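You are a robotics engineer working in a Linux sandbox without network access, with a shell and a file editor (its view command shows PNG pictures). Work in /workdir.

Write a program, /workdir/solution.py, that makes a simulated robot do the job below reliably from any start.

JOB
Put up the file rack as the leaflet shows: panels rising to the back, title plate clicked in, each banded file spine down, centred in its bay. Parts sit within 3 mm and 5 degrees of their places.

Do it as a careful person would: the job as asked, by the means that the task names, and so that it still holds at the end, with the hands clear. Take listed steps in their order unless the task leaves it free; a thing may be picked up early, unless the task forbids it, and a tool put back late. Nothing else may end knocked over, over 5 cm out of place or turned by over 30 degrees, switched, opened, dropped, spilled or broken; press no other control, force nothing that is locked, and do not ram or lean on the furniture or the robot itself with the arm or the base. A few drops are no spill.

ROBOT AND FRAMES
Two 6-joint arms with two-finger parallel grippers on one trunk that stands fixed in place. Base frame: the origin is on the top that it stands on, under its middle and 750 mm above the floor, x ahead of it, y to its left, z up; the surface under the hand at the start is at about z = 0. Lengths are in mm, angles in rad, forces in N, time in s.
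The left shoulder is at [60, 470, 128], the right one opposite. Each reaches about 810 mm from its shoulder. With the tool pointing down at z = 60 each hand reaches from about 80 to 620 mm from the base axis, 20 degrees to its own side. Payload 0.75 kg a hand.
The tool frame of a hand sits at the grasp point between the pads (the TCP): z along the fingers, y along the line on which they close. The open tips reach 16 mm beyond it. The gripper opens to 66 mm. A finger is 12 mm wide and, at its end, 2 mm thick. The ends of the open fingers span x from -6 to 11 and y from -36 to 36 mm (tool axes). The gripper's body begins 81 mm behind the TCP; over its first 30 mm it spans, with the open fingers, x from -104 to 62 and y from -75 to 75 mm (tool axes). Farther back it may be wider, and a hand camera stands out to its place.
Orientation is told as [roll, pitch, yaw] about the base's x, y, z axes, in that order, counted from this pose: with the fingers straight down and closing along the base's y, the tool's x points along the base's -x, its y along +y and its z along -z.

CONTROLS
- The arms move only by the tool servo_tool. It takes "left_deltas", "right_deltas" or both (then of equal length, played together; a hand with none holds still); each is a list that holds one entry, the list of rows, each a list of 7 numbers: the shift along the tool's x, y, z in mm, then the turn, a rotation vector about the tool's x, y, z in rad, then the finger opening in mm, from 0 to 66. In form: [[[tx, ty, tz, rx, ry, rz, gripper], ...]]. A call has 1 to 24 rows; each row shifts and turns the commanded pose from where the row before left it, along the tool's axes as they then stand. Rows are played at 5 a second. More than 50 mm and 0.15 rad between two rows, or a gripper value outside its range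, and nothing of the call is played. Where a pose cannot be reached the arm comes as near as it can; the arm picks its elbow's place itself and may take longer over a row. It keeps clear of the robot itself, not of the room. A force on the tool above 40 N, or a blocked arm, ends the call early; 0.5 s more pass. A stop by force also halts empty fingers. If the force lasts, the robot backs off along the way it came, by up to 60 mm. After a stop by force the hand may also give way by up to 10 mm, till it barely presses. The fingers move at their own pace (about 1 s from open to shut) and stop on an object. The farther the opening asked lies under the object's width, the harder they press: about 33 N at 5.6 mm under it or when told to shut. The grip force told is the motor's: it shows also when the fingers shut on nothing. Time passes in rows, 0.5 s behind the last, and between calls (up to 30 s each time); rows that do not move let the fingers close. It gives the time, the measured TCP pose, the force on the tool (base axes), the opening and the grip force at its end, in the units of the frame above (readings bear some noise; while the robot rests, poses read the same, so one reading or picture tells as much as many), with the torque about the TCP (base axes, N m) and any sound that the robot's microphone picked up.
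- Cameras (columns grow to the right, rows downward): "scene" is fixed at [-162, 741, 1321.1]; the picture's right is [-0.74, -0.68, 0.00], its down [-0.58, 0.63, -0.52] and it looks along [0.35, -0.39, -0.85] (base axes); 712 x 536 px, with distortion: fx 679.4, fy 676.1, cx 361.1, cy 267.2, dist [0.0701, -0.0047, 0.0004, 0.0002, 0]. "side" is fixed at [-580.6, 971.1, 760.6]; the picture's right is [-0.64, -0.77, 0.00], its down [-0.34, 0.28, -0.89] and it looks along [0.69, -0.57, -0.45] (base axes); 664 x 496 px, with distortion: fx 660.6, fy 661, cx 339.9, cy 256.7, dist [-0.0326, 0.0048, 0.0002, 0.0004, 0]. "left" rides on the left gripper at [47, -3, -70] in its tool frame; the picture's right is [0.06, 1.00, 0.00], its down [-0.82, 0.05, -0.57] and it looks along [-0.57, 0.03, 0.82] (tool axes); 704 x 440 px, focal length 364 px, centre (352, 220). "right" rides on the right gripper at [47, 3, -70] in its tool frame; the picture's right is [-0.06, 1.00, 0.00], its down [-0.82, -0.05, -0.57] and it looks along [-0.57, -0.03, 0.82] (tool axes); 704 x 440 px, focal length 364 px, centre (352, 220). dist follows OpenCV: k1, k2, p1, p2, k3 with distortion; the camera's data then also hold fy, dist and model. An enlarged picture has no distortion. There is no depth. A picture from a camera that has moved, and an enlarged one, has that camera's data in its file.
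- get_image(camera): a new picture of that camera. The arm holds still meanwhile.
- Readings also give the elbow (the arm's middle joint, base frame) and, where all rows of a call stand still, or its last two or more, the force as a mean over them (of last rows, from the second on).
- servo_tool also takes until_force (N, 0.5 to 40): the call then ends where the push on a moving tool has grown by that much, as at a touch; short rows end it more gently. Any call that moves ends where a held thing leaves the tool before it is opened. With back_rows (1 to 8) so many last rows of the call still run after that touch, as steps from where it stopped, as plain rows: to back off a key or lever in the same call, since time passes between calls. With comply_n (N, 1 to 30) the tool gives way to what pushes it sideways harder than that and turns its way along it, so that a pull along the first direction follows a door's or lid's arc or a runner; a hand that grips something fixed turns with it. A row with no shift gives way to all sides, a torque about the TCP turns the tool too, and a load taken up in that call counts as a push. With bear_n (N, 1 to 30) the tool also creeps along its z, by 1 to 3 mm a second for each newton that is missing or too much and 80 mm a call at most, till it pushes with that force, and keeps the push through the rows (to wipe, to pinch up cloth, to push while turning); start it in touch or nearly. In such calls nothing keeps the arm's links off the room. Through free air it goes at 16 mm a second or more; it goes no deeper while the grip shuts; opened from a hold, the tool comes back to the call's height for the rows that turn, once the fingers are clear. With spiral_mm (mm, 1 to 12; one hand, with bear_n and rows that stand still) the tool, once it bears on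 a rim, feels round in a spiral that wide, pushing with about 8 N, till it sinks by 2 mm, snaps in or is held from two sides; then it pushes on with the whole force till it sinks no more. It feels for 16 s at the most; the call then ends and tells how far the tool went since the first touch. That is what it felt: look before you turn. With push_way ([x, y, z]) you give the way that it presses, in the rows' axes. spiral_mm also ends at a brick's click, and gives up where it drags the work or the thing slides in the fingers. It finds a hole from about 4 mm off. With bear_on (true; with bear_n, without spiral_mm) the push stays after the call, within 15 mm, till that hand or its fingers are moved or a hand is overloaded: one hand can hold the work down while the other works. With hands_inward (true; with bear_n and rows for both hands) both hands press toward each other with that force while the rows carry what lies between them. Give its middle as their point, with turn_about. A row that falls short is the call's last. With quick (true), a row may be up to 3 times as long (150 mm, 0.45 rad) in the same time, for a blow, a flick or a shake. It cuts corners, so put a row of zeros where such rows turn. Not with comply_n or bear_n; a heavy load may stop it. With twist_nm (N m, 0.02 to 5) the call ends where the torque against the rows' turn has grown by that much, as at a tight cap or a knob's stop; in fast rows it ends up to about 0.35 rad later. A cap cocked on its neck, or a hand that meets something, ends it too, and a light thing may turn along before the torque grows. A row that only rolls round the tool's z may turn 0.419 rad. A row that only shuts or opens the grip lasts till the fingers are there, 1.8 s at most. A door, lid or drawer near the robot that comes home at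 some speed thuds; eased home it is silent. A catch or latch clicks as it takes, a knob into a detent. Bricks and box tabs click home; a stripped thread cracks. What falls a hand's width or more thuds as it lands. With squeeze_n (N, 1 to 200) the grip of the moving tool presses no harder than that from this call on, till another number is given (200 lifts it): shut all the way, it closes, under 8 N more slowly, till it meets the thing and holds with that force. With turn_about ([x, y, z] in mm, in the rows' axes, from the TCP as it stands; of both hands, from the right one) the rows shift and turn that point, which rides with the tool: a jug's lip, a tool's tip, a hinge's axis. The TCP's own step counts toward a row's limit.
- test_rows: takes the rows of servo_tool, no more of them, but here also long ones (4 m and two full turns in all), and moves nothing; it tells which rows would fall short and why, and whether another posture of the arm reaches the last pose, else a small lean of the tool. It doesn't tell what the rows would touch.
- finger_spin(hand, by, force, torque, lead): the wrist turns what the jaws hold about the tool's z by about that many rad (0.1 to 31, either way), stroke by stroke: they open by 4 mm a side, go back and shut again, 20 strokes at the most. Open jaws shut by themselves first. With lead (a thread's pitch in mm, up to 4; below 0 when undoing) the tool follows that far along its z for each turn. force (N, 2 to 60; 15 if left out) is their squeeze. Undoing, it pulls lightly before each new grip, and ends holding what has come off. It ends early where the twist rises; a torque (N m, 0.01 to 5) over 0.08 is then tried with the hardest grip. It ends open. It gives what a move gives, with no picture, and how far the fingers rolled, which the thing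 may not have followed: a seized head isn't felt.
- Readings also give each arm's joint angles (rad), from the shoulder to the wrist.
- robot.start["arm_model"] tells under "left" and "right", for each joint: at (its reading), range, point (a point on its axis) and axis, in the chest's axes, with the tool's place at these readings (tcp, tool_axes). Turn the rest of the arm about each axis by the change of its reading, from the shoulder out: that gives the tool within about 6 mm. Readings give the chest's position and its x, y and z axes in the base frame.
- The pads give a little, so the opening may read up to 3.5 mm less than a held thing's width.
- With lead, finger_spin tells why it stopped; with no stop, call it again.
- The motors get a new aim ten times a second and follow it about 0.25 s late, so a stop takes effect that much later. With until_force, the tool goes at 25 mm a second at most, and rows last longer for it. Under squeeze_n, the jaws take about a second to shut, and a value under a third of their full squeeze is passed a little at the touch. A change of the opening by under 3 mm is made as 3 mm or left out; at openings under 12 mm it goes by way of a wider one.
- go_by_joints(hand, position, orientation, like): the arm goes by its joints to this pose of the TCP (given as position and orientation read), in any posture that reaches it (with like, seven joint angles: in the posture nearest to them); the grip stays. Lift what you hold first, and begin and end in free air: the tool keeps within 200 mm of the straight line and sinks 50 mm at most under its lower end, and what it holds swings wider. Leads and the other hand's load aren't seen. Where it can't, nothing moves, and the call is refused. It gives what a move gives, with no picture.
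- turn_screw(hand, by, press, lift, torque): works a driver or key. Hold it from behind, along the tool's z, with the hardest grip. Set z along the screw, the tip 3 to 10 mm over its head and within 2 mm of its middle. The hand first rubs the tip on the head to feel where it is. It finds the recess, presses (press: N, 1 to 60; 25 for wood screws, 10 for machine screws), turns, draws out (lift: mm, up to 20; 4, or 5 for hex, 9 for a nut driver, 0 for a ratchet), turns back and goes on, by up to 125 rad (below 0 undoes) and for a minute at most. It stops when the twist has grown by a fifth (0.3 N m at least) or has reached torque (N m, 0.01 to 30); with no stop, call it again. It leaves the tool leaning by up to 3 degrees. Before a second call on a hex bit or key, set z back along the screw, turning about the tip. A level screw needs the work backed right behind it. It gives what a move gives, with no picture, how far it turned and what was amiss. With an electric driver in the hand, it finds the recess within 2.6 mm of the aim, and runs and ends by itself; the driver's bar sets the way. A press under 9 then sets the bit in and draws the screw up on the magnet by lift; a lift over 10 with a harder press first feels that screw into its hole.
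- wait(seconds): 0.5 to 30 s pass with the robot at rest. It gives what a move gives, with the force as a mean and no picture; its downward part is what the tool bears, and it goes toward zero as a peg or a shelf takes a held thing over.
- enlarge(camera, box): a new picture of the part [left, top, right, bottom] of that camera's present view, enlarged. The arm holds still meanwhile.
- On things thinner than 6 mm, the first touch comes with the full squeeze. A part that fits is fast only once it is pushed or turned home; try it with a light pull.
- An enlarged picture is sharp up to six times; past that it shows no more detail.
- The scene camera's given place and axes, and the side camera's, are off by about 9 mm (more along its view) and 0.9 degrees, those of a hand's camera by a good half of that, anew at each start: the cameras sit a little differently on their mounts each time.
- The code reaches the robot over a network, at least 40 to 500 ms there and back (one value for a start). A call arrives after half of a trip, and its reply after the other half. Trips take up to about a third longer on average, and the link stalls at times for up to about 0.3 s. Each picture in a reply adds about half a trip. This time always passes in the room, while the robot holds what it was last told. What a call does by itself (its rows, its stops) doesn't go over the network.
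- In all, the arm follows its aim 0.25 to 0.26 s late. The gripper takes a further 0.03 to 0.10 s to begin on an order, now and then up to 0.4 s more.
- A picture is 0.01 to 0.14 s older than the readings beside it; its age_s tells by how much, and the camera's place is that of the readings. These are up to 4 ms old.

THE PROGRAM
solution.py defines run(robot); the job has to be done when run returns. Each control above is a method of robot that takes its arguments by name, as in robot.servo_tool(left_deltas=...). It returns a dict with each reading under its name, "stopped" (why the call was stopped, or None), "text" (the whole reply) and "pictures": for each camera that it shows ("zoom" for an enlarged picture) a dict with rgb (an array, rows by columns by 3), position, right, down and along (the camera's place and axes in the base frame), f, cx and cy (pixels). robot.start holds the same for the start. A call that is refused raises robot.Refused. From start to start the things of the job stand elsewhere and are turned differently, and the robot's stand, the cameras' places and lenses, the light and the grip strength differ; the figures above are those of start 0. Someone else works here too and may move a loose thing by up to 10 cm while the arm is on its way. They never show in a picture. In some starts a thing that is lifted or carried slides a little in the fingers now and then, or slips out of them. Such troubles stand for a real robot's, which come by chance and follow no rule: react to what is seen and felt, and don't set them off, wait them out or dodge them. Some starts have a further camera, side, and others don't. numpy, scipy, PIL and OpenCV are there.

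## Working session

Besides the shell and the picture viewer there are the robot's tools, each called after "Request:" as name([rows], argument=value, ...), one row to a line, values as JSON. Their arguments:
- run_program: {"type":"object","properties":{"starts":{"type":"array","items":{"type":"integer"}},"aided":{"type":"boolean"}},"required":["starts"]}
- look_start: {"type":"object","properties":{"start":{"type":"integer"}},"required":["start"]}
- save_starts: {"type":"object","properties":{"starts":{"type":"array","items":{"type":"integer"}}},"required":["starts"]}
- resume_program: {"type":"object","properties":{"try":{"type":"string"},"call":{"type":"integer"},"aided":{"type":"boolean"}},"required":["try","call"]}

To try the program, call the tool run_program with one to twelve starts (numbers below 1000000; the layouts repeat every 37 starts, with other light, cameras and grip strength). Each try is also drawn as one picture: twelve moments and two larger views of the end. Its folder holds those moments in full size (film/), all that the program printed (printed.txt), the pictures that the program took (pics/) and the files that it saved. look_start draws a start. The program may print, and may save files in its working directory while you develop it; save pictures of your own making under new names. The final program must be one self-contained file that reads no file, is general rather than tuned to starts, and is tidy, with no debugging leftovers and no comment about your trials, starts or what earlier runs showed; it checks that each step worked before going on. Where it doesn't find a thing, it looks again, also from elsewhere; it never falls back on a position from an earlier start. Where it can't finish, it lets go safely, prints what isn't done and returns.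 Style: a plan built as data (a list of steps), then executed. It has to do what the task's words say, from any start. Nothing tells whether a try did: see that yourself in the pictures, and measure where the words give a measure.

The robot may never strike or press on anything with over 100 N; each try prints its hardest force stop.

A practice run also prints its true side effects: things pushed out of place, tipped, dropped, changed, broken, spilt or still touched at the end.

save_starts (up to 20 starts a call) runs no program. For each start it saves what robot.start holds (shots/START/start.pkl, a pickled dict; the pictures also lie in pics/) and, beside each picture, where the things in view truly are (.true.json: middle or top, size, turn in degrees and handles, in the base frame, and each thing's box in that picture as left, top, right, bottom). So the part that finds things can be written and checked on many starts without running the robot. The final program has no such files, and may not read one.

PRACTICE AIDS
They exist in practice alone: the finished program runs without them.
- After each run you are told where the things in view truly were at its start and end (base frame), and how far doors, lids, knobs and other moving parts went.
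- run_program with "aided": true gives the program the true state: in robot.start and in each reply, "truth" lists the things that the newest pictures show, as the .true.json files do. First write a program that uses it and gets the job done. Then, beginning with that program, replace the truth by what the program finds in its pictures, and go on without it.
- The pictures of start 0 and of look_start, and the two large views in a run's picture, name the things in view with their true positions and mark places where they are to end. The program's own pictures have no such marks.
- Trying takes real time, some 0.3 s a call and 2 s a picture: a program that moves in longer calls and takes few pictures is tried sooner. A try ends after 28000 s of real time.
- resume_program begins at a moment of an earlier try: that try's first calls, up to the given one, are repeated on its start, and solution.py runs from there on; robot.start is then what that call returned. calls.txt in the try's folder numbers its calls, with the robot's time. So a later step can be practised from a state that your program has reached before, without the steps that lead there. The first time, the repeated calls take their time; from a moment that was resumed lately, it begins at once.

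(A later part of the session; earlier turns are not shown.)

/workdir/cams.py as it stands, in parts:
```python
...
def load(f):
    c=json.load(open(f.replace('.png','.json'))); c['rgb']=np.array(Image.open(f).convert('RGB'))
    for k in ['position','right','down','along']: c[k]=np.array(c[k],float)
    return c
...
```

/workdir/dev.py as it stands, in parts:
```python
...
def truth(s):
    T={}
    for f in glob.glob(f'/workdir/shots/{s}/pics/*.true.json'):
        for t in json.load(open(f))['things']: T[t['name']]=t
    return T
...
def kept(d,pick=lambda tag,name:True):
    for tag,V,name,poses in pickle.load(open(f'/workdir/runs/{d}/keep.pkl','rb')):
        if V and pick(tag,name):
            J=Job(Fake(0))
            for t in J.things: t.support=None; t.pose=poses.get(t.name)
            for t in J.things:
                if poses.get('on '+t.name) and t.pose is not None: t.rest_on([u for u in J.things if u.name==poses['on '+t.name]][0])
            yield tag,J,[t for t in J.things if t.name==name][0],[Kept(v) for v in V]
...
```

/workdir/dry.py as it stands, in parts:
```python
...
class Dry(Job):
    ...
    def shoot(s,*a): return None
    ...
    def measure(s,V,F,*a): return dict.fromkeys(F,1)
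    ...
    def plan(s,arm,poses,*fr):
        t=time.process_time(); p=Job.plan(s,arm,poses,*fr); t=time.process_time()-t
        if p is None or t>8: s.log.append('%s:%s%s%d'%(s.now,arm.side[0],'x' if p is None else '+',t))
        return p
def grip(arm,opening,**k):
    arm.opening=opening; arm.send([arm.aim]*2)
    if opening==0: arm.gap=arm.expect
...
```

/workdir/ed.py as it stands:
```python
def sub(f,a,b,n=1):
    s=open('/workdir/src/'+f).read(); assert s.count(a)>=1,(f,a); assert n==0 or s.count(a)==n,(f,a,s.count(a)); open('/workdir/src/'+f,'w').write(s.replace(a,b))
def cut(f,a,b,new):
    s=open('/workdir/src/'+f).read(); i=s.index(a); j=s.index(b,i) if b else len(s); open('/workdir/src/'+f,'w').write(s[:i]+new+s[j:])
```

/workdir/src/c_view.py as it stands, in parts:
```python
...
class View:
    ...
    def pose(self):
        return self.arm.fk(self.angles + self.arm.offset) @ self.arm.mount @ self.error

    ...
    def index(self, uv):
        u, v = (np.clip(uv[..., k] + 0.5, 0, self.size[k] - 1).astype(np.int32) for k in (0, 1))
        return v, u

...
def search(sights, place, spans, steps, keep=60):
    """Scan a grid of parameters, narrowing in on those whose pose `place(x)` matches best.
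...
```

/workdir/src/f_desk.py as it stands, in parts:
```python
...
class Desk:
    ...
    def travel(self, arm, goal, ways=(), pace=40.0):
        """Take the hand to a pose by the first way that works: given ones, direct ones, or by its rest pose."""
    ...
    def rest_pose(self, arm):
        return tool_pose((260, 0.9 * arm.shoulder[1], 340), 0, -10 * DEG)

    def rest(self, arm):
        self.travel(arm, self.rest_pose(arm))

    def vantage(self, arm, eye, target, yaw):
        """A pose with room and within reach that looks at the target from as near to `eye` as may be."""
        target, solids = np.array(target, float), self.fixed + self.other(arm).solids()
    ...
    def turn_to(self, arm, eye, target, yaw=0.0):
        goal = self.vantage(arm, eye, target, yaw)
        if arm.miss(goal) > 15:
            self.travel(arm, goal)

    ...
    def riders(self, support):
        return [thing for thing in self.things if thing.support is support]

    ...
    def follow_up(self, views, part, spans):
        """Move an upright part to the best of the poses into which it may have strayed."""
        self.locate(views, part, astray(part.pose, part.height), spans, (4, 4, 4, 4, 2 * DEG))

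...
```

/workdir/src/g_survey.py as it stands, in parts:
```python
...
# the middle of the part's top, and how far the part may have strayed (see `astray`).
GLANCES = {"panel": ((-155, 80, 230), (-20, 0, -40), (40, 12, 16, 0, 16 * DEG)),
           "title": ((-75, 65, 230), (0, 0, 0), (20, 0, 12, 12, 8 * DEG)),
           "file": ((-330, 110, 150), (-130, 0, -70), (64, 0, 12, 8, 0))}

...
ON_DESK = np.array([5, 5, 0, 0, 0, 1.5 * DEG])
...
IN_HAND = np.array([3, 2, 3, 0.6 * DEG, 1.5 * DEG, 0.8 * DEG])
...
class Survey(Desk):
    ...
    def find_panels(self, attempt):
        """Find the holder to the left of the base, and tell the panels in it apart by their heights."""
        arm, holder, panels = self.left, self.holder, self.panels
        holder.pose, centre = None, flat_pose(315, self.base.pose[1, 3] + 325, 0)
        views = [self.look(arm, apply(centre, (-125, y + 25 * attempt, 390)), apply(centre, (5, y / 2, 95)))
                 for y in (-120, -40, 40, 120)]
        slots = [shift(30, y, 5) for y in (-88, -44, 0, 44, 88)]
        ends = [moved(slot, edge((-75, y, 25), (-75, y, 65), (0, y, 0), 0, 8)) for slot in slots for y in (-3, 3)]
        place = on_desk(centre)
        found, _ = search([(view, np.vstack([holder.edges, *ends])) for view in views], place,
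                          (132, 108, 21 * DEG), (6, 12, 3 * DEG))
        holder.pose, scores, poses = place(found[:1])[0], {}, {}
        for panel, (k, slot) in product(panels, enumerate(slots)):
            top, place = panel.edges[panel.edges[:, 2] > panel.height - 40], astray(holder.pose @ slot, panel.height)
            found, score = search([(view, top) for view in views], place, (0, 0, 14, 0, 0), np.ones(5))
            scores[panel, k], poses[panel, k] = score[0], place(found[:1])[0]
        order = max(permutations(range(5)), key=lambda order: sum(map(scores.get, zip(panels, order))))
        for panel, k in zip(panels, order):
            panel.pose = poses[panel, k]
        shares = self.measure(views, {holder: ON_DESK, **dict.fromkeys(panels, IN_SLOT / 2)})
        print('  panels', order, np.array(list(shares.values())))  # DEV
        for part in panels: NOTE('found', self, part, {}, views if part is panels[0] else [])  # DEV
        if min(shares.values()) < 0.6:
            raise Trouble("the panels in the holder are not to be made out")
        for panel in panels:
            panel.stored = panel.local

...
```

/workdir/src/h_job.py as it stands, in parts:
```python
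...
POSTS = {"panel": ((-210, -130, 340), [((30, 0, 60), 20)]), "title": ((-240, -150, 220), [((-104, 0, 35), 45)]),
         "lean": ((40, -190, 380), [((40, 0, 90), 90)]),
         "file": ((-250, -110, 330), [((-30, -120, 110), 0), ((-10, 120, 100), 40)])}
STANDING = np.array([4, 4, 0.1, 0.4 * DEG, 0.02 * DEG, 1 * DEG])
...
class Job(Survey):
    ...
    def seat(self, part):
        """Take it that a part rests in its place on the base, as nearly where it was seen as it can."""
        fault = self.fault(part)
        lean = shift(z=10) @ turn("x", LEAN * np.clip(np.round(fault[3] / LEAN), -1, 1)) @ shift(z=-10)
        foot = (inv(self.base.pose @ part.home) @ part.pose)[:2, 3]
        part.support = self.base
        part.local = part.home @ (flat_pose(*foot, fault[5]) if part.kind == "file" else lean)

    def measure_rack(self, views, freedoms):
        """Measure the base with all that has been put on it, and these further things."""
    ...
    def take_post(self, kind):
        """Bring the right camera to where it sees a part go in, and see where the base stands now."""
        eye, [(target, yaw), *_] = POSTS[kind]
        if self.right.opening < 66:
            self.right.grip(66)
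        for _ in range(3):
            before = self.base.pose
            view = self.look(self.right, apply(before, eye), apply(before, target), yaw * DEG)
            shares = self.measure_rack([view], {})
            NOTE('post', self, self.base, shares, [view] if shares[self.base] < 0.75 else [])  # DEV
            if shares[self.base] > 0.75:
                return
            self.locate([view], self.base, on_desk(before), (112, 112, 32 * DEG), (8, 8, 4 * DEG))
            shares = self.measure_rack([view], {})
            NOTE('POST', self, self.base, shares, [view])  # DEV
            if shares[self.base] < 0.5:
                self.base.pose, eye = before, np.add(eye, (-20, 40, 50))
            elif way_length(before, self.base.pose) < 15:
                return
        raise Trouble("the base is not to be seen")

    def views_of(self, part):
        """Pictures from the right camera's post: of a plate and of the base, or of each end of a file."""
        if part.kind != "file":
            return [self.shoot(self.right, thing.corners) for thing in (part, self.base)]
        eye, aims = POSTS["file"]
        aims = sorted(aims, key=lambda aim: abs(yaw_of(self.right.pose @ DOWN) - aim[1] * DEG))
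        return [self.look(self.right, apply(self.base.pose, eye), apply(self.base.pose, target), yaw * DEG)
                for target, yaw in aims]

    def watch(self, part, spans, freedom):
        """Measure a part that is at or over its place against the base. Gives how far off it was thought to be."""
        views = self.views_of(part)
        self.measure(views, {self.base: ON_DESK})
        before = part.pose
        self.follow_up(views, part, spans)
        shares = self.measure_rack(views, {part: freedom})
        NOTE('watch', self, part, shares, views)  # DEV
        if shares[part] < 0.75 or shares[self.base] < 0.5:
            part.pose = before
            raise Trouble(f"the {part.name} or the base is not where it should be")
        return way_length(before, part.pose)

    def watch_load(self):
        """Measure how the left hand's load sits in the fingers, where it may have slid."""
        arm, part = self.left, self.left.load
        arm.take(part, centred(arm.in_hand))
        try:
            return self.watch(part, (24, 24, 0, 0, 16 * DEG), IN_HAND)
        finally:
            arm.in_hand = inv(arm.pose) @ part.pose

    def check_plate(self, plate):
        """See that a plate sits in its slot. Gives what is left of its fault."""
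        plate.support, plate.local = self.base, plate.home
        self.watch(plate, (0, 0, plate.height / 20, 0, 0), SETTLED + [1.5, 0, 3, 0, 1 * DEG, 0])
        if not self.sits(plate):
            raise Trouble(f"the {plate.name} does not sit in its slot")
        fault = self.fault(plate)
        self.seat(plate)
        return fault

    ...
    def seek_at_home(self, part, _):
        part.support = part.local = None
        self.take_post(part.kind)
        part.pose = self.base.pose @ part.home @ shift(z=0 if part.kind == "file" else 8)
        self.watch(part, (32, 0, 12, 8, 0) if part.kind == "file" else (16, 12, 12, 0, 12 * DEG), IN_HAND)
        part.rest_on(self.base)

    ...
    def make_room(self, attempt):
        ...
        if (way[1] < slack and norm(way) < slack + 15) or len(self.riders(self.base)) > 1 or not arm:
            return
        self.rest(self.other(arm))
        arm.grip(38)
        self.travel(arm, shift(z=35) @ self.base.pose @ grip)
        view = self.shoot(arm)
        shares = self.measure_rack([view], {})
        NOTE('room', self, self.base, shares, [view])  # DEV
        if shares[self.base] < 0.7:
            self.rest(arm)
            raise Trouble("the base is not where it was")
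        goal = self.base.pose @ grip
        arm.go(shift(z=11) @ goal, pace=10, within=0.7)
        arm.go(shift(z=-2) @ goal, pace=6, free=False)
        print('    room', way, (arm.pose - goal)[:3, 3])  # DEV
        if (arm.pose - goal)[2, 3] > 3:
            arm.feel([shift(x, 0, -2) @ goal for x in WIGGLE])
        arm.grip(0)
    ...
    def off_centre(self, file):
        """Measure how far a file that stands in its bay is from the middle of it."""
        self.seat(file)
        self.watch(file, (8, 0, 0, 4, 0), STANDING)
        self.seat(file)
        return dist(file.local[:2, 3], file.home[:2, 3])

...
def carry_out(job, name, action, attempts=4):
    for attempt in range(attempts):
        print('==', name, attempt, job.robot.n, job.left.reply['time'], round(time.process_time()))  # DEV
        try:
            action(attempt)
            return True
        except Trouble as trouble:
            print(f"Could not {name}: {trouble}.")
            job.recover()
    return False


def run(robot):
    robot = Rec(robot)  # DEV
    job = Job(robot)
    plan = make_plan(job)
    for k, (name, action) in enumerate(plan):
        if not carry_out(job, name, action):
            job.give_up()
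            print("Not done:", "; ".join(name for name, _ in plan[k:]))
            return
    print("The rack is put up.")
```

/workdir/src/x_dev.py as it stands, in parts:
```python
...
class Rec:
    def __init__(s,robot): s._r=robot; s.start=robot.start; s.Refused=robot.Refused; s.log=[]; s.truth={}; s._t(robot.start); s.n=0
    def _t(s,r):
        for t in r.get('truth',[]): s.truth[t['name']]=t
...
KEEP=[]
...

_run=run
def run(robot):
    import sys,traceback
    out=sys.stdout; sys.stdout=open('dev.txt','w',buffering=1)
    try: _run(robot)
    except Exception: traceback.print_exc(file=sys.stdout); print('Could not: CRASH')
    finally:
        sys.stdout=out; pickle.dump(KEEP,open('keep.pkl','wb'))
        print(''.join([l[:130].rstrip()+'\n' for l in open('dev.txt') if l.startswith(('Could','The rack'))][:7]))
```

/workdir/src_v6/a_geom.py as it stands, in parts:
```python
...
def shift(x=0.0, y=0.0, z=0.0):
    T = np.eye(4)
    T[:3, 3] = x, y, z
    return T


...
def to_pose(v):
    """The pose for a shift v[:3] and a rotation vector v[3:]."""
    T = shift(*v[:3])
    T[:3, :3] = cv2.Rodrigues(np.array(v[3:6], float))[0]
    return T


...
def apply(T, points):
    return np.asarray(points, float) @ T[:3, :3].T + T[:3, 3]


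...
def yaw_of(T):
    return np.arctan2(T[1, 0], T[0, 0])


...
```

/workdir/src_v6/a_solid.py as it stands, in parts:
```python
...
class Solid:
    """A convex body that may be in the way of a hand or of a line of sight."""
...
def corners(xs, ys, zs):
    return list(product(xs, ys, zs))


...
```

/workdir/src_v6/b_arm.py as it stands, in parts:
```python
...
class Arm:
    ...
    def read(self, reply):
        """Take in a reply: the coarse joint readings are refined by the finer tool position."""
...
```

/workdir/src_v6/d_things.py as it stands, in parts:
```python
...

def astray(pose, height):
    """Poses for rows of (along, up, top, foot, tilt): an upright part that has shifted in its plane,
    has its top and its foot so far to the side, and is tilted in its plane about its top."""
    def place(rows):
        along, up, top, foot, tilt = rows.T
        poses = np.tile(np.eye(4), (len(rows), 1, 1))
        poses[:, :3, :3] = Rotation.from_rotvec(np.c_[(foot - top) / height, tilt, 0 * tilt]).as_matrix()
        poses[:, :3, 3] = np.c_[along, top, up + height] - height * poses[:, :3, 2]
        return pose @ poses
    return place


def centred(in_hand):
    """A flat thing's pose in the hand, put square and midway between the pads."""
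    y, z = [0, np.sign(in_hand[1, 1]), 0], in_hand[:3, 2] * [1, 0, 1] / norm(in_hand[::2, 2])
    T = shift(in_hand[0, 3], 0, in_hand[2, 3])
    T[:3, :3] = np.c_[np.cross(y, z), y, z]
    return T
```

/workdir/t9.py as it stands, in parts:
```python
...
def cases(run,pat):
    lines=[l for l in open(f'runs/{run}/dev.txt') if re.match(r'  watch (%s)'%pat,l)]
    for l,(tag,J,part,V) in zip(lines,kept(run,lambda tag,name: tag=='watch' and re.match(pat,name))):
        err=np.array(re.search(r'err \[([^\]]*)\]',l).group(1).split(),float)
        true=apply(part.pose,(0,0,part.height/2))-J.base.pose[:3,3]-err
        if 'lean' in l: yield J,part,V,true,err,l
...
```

View /workdir/m.png

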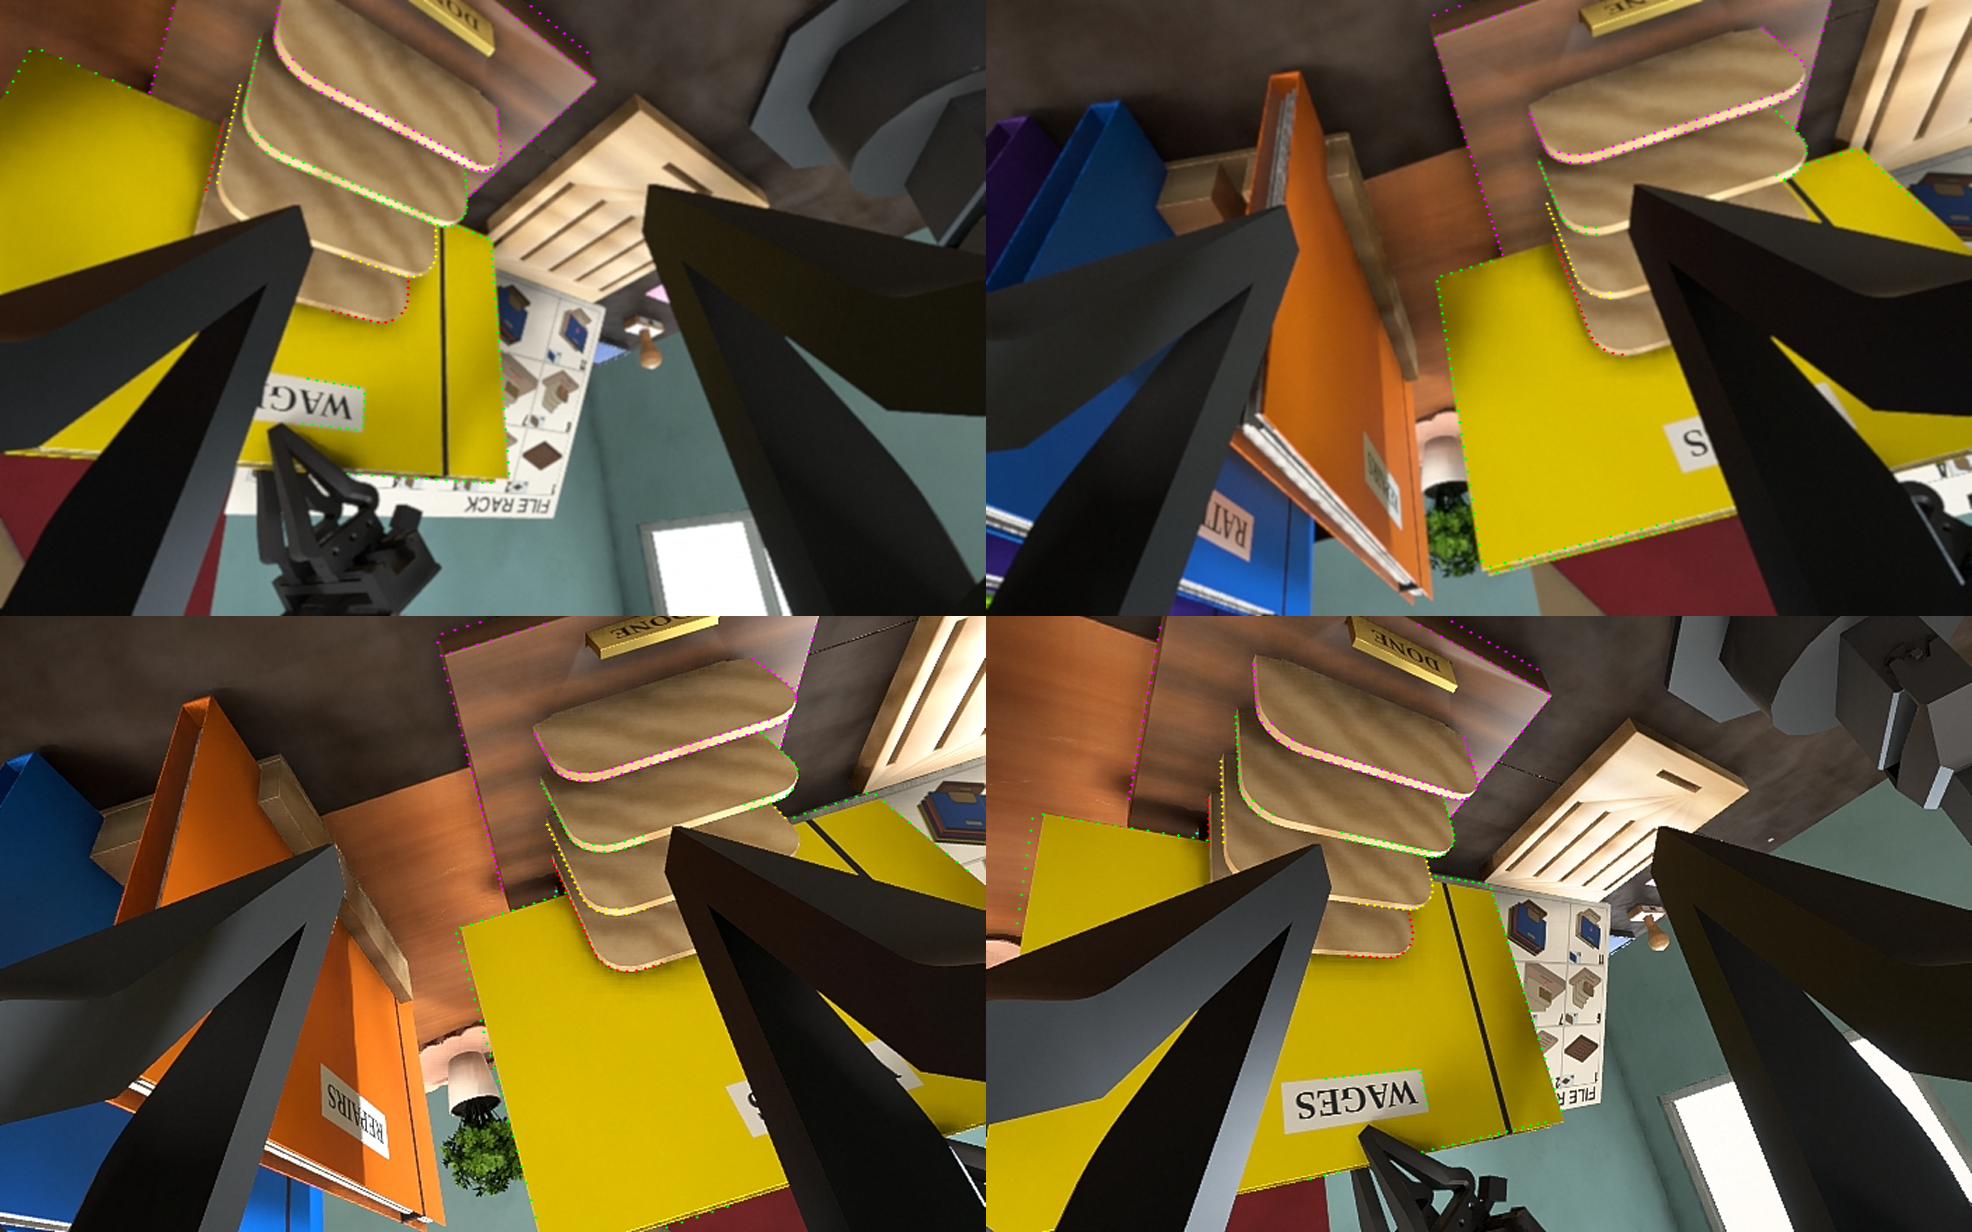

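```bash
cd /workdir && cat > t10.py <<'EOF'
from t9 import *
RUNS=('026_start38','026_start40','026_start100')
CASES=[(run,)+c for run in RUNS for k,c in enumerate(cases(run,'yellow|purple|orange|blue')) if k%2==0]
def run_all(name,cam=(1.2,.3),riders=SETTLED,free=STANDING,pick=lambda V:V,sel=None,show=False,reaches=(6,4,3,2,1.5),twice=1,straight=True):
    out=[];sh=[]
    for run,J,part,V,true,e0,l in CASES:
        saved=[(t,t.local) for t in J.things]; e=part.edges
        for v in V: v.error=np.eye(4)
        if straight:
            for p in J.panels+[J.title]: p.local=p.home
        J.seat(part)
        if sel: part.edges=e[sel(e)]
        sp=dev.spreads
        dev.spreads=lambda a,b: sp(*cam) if (a,b)==(1.2,.3) else sp(a,b)
        F={J.base:ON_DESK,**({} if riders is None else dict.fromkeys([p for p in J.riders(J.base) if p is not part],riders)),part:free}
        J.measure(pick(V),{J.base:ON_DESK})
        for _ in range(twice): r=J.measure(pick(V),F,reaches)
        sh.append([r[part],r[J.base]])
        dev.spreads=sp
        out.append((apply(part.pose,(0,0,part.height/2))-J.base.pose[:3,3]-true)[:2]); part.edges=e
        for t,l in saved: t.local=l
    out=np.array(out); R=np.array([c[0] for c in CASES])
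    print('%-16s'%name,'mean',*[out[R==r].mean(0).round(1) for r in RUNS],'rms',np.sqrt((out**2).mean(0)),'max',abs(out).max(0),'share',np.mean(sh,0).round(2),flush=True)
    if show: print(out.T.round(1))
if __name__=='__main__':
    run_all('now',show=True)
    run_all('twice',twice=3)
    run_all('cam3',cam=(3,.7))
    run_all('cam6',cam=(6,1.5))
    run_all('cam6 twice',cam=(6,1.5),twice=2)
    run_all('norider',cam=(3,.7),riders=None)
    run_all('low',cam=(3,.7),sel=lambda e:e[:,2]<150)
    run_all('upright',cam=(3,.7),free=STANDING*[1,1,1,0,1,1])
    run_all('tight',cam=(3,.7),riders=SETTLED*.3)
EOF
time python t10.py
```

```text
now              mean [1.  0.6] [0.9 0.3] [ 0.3 -0.2] rms [0.93 0.79] max [1.57 1.74] share [0.91 0.93]
[[ 1.5  1.2  1.3  1.2  0.3  1.2  1.5  0.6  0.1  0.3  0.9  1.   0.3  1.6  1.3  0.8  1.   0.3 -0.7  0.2  0.1  0.6  0.6]
 [ 1.   1.7  1.   0.6  0.7  0.7 -0.4 -0.5  0.5  1.2  1.1  0.3  0.6 -0.2 -1.  -0.2 -1.6 -0.  -0.2  0.1 -0.1  0.   0.7]]
twice            mean [1.  0.5] [0.9 0.3] [ 0.2 -0.2] rms [0.97 0.71] max [1.6  1.56] share [0.92 0.93]
cam3             mean [1.  0.6] [0.9 0.2] [ 0.4 -0.4] rms [0.99 0.81] max [1.9  1.69] share [0.89 0.93]
cam6             mean [1.  0.6] [0.9 0.2] [ 0.3 -0.2] rms [0.95 0.81] max [1.85 1.67] share [0.89 0.92]
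cam6 twice       mean [1.2 0.5] [0.9 0.2] [ 0.3 -0.2] rms [1.03 0.73] max [1.76 1.61] share [0.9  0.93]
norider          mean [1.2 0.2] [ 0.6 -0.2] [ 0.4 -0.9] rms [0.99 0.99] max [1.69 2.81] share [0.9  0.94]
low              mean [0.9 0.6] [0.6 0.3] [ 0.3 -0.3] rms [0.83 0.96] max [1.69 2.66] share [0.95 0.91]
upright          mean [1.  0.6] [1.  0.1] [ 0.3 -0.3] rms [0.95 0.78] max [2.03 1.7 ] share [0.89 0.93]
tight            mean [1.1 0.6] [1.1 0. ] [ 0.3 -0.2] rms [1.12 0.86] max [2.24 1.98] share [0.88 0.9 ]
real	2m29.006s
user	3m44.757s
sys	0m0.616s
```

```bash
cd /workdir && python - <<'EOF'
from ed import *
cut('d_things.py','def astray(pose, height):','def centred','''def astray(pose, height):
    """Poses for rows of (along, up, aside, lean, tilt): an upright part that has shifted, whose top
    lies so much farther aside than its foot, and that is tilted in its plane about its top."""
    def place(rows):
        along, up, aside, lean, tilt = rows.T
        poses = np.tile(np.eye(4), (len(rows), 1, 1))
        poses[:, :3, :3] = Rotation.from_rotvec(np.c_[-lean / height, tilt, 0 * tilt]).as_matrix()
        poses[:, :3, 3] = np.c_[along, aside + lean, up + height] - height * poses[:, :3, 2]
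        return pose @ poses
    return place


''')
sub('g_survey.py','(40, 12, 16, 0, 16 * DEG)','(40, 12, 0, 16, 16 * DEG)')
sub('g_survey.py','(20, 0, 12, 12, 8 * DEG)','(20, 0, 12, 0, 0)')
sub('g_survey.py','(64, 0, 12, 8, 0)','(64, 0, 8, 8, 0)')
sub('g_survey.py','(0, 0, 14, 0, 0), np.ones(5)','(0, 0, 0, 14, 0), np.ones(5)')
sub('h_job.py','(0, 0, plate.height / 20, 0, 0)','(0, 0, 0, plate.height / 20, 0)')
sub('h_job.py','''(32, 0, 12, 8, 0) if part.kind == "file" else (16, 12, 12, 0, 12 * DEG)''','''(32, 0, 8, 0, 0) if part.kind == "file" else (16, 12, 0, part.height / 15, 12 * DEG)''')
sub('h_job.py','self.watch(file, (8, 0, 0, 4, 0), STANDING)','self.watch(file, (8, 0, 4, 0, 0), STANDING)')
EOF
cat > t11.py <<'EOF'
from dev import *
import dev,sys
dev.NOTE=lambda *a:0
def held(run,pat):
    lines=[l for l in open(f'runs/{run}/dev.txt') if re.match(r'  watch (%s)'%pat,l)]
    for l,(tag,J,part,V) in zip(lines,kept(run,lambda tag,name: tag=='watch' and re.match(pat,name))):
        err=np.array(re.search(r'err \[([^\]]*)\]',l).group(1).split(),float)
        true=apply(part.pose,(0,0,part.height/2))-J.base.pose[:3,3]-err
        if 'lean' not in l: yield J,part,V,true,err,l
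if __name__=='__main__':
  rng=np.random.default_rng(0)
  for run in sys.argv[2:]:
    for J,part,V,true,e0,l in held(run,sys.argv[1]):
        saved=[(t,t.local) for t in J.things]; P=part.pose; row=[]
        d=np.r_[rng.uniform(-12,12),rng.uniform(-3,3),rng.uniform(-12,12),rng.normal()*.4*DEG,rng.uniform(-8,8)*DEG,rng.normal()*.5*DEG]
        for spans,n in (((24,24,0,0,16*DEG),1),((24,24,4,0,16*DEG),1),((24,24,0,0,16*DEG),2)):
            for t,x in saved: t.local=x
            for v in V: v.error=np.eye(4)
            part.pose=P@shift(z=part.height)@to_pose(d)@shift(z=-part.height)
            t0=time.time(); J.measure(V,{J.base:ON_DESK})
            for k in range(n):
                J.follow_up(V,part,spans if k==0 else (8,8,4,0,4*DEG)); r=J.measure_rack(V,{part:IN_HAND})
            row.append('%s %.2f %.0fs'%((apply(part.pose,(0,0,part.height/2))-J.base.pose[:3,3]-true).round(1),r[part],time.time()-t0))
        print(run[9:],part.name[:3],e0,re.search(r'sh \S+',l).group(0),' | '.join(row),flush=True)
EOF
time python t11.py 'yellow|purple|orange|blue' 026_start40 026_start38
```

```text
40 yel [-0.9 -1.9 -0.9] sh 0.93/0.67 [ 0.9 -0.3 -1.8] 0.68 1s | [ 2.1  0.5 -1.2] 0.99 1s | [ 1.5  0.7 -0.8] 0.99 2s
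40 yel [ 1.3  1.3 -0.2] sh 0.87/0.97 [ 1.3  1.3 -0.3] 0.99 1s | [ 1.5  1.4 -0.3] 1.00 1s | [ 1.7  1.4 -0.5] 0.99 2s
40 pur [0.6 0.7 0.4] sh 0.92/0.99 [1.  0.6 0.1] 0.94 1s | [0.7 0.7 0.3] 0.99 1s | [0.9 0.6 0.2] 0.99 2s
40 pur [ 1.6 -0.3  0. ] sh 0.96/0.87 [ 2.1 -0.3  0.1] 0.91 1s | [ 2.2 -0.3  0. ] 0.90 1s | [ 2.1 -0.3  0. ] 0.90 1s
40 ora [0.1 0.5 0.2] sh 0.93/0.99 [ 1.1  0.3 -0.5] 0.87 1s | [0.1 0.5 0.2] 0.98 1s | [0.4 0.5 0.1] 1.00 2s
40 blu [ 0.7 -1.3  0.6] sh 0.91/0.92 [ 2.1 -1.6 -0.5] 0.83 1s | [ 1.  -1.4  0.5] 0.91 1s | [ 2.5 -1.6 -0.7] 0.82 1s
38 yel [ 2.6  2.4 -1.5] sh 0.92/0.86 [ 0.5  1.8 -1.5] 0.78 1s | [ 3.2  2.3 -1.9] 0.87 1s | [ 5.3  1.6 -3. ] 0.73 1s
38 pur [ 1.4 -0.2 -1.1] sh 0.84/0.89 [ 2.4 -0.5 -2. ] 0.88 1s | [ 2.4 -0.5 -2.1] 0.88 1s | [ 2.5 -0.5 -2.2] 0.88 1s
38 pur [ 2.4  0.8 -1.7] sh 0.88/0.87 [ 2.5  0.7 -1.9] 0.85 1s | [ 2.7  0.6 -2. ] 0.86 1s | [ 2.8  0.7 -2.2] 0.85 1s
38 pur [ 0.8  0.9 -0.7] sh 0.98/0.95 [ 1.1  1.  -0.7] 0.93 1s | [ 1.1  0.8 -1.1] 0.95 1s | [ 1.2  0.9 -0.9] 0.95 1s
38 pur [ 2.4  0.1 -1.4] sh 0.89/0.86 [ 2.9 -0.  -1.8] 0.87 1s | [ 2.8 -0.  -1.7] 0.86 1s | [ 3.1 -0.1 -2. ] 0.86 1s
38 ora [ 1.8 -0.  -1.2] sh 0.95/0.92 [ 2.4 -0.2 -1.8] 0.84 1s | [ 2.4 -0.2 -1.8] 0.84 1s | [ 2.1 -0.2 -1.3] 0.89 1s
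38 blu [ 0.7 -0.6  0.5] sh 0.94/0.88 [ 0.8 -0.7  0.5] 0.87 1s | [ 0.9 -0.7  0.4] 0.88 1s | [ 0.9 -0.7  0.4] 0.86 1s
real	0m43.363s
user	0m59.322s
sys	0m0.617s
```

```bash
cd /workdir && python - <<'EOF'
from ed import *
sub('h_job.py','[((-30, -120, 110), 0), ((-10, 120, 100), 40)]','[((-50, -110, 95), 0), ((-30, 110, 85), 40)]')
sub('h_job.py','''        if self.right.opening < 66:
            self.right.grip(66)
''','')
sub('f_desk.py','''        self.travel(arm, self.rest_pose(arm))
''','''        self.travel(arm, self.rest_pose(arm))
        if not arm.load and arm.opening < 66:
            arm.grip(66)
''')
cut('h_job.py','    def views_of(self, part):','    def watch(self','''    def views_of(self, part):
        """Close pictures from the right camera's post: of the base, and of a plate or each lower corner of a file."""
        if part.kind != "file":
            return [self.shoot(self.right, thing.corners) for thing in (part, self.base)]
        (eye, aims), views = POSTS["file"], []
        for target, yaw in sorted(aims, key=lambda aim: abs(yaw_of(self.right.pose @ DOWN) - aim[1] * DEG)):
            self.turn_to(self.right, apply(self.base.pose, eye), apply(self.base.pose, target), yaw * DEG)
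            end = apply(part.pose, corners(np.sign(target[1]) * np.array([70, 200]), [0], (-30, 150)))
            views += [self.shoot(self.right, points) for points in (end, self.base.corners)]
        return views

''')
sub('h_job.py','shares[self.base] < 0.5:\n            part.pose = before','shares[self.base] < 0.7:\n            part.pose = before')
sub('h_job.py','(24, 24, 0, 0, 16 * DEG), IN_HAND','(24, 24, 4, 0, 16 * DEG), IN_HAND')
sub('h_job.py','''        print('==', name, attempt, job.robot.n, job.left.reply['time'], round(time.process_time()))  # DEV
''','''        if STEP(job, name, attempt): continue  # DEV
''')
sub('h_job.py','''    for k, (name, action) in enumerate(plan):
''','''    plan = RESUMED(job, plan)  # DEV
    for k, (name, action) in enumerate(plan):
''')
sub('x_dev.py','''s._r=robot; s.start=robot.start; s.Refused''','''s._r=robot; s.start=STATE['start'] if STATE else robot.start; s.Refused''')
sub('x_dev.py','s._t(robot.start); s.n=0','s._t(robot.start); s.n=STATE["n"] if STATE else 0')
sub('x_dev.py','''_run=run
''','''STATE=None; STATES={}
def STEP(J,name,attempt):
    if STATE and name==STATE['name'] and attempt<STATE['attempt']: return True
    print('==',name,attempt,J.robot.n,max(J.left.reply['time'],J.right.reply['time']),round(time.process_time()))
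    st={k:v for k,v in J.robot.start.items() if k!='truth'}
    st['pictures']={k:{**p,'rgb':np.shape(p['rgb'])} for k,p in st['pictures'].items()}
    STATES[J.robot.n]=pickle.dumps(dict(n=J.robot.n,name=name,attempt=attempt,start=st,truth=J.robot.truth,
        things={t.name:(t.support and t.support.name,t.local,t.stored) for t in J.things},first=J.first_place,unknown=[(T,S.points) for T,S in J.unknown],
        arms={a.side:{**{k:v for k,v in vars(a).items() if k not in('robot','load','reply')},'load':a.load and a.load.name,'reply':{'time':a.reply['time']}} for a in (J.left,J.right)}))
def RESUMED(J,plan):
    if not STATE: return plan
    by={t.name:t for t in J.things}; J.robot.truth.update(STATE['truth'])
    for n,(s,l,st) in STATE['things'].items(): by[n].support,by[n].local,by[n].stored=by.get(s),l,st
    J.first_place=STATE['first']; J.unknown=[(T,Solid(P)) for T,P in STATE['unknown']]
    for a in (J.left,J.right): vars(a).update(STATE['arms'][a.side]); a.load=by.get(a.load)
    names=[n for n,_ in plan]; plan=plan[names.index(STATE['name']):]
    if STATE.get('until'): plan=plan[:[n for n,_ in plan].index(STATE['until'])]
    return plan
_run=run
''')
sub('x_dev.py',"pickle.dump(KEEP,open('keep.pkl','wb'))","pickle.dump(KEEP,open('keep.pkl','wb')); pickle.dump(STATES,open('states.pkl','wb'))")
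EOF
cat > mk.py <<'EOF'
"""mk.py [run call [until]]: build solution.py, with a saved state if given"""
import sys,glob,pickle,base64,zlib
s=''.join(open(f).read() for f in sorted(glob.glob('/workdir/src/[a-x]*.py')))
if len(sys.argv)>1:
    st=pickle.loads(pickle.load(open(f'/workdir/runs/{sys.argv[1]}/states.pkl','rb'))[int(sys.argv[2])])
    if len(sys.argv)>3: st['until']=sys.argv[3]
    print(st['name'],st['attempt'])
    s+='\nimport base64,zlib\nSTATE=pickle.loads(zlib.decompress(base64.b64decode(%r)))\n'%base64.b64encode(zlib.compress(pickle.dumps(st)))
    s+="for p in STATE['start']['pictures'].values(): p['rgb']=np.zeros(p['rgb'],np.uint8)\n"
    if glob.glob('/workdir/extra.py'): s+=open('/workdir/extra.py').read()
open('/workdir/solution.py','w').write(s)
EOF
python mk.py; python dry.py 20
```

```text
20 ok [] (0, 10) cpu 61 rows 2746
```

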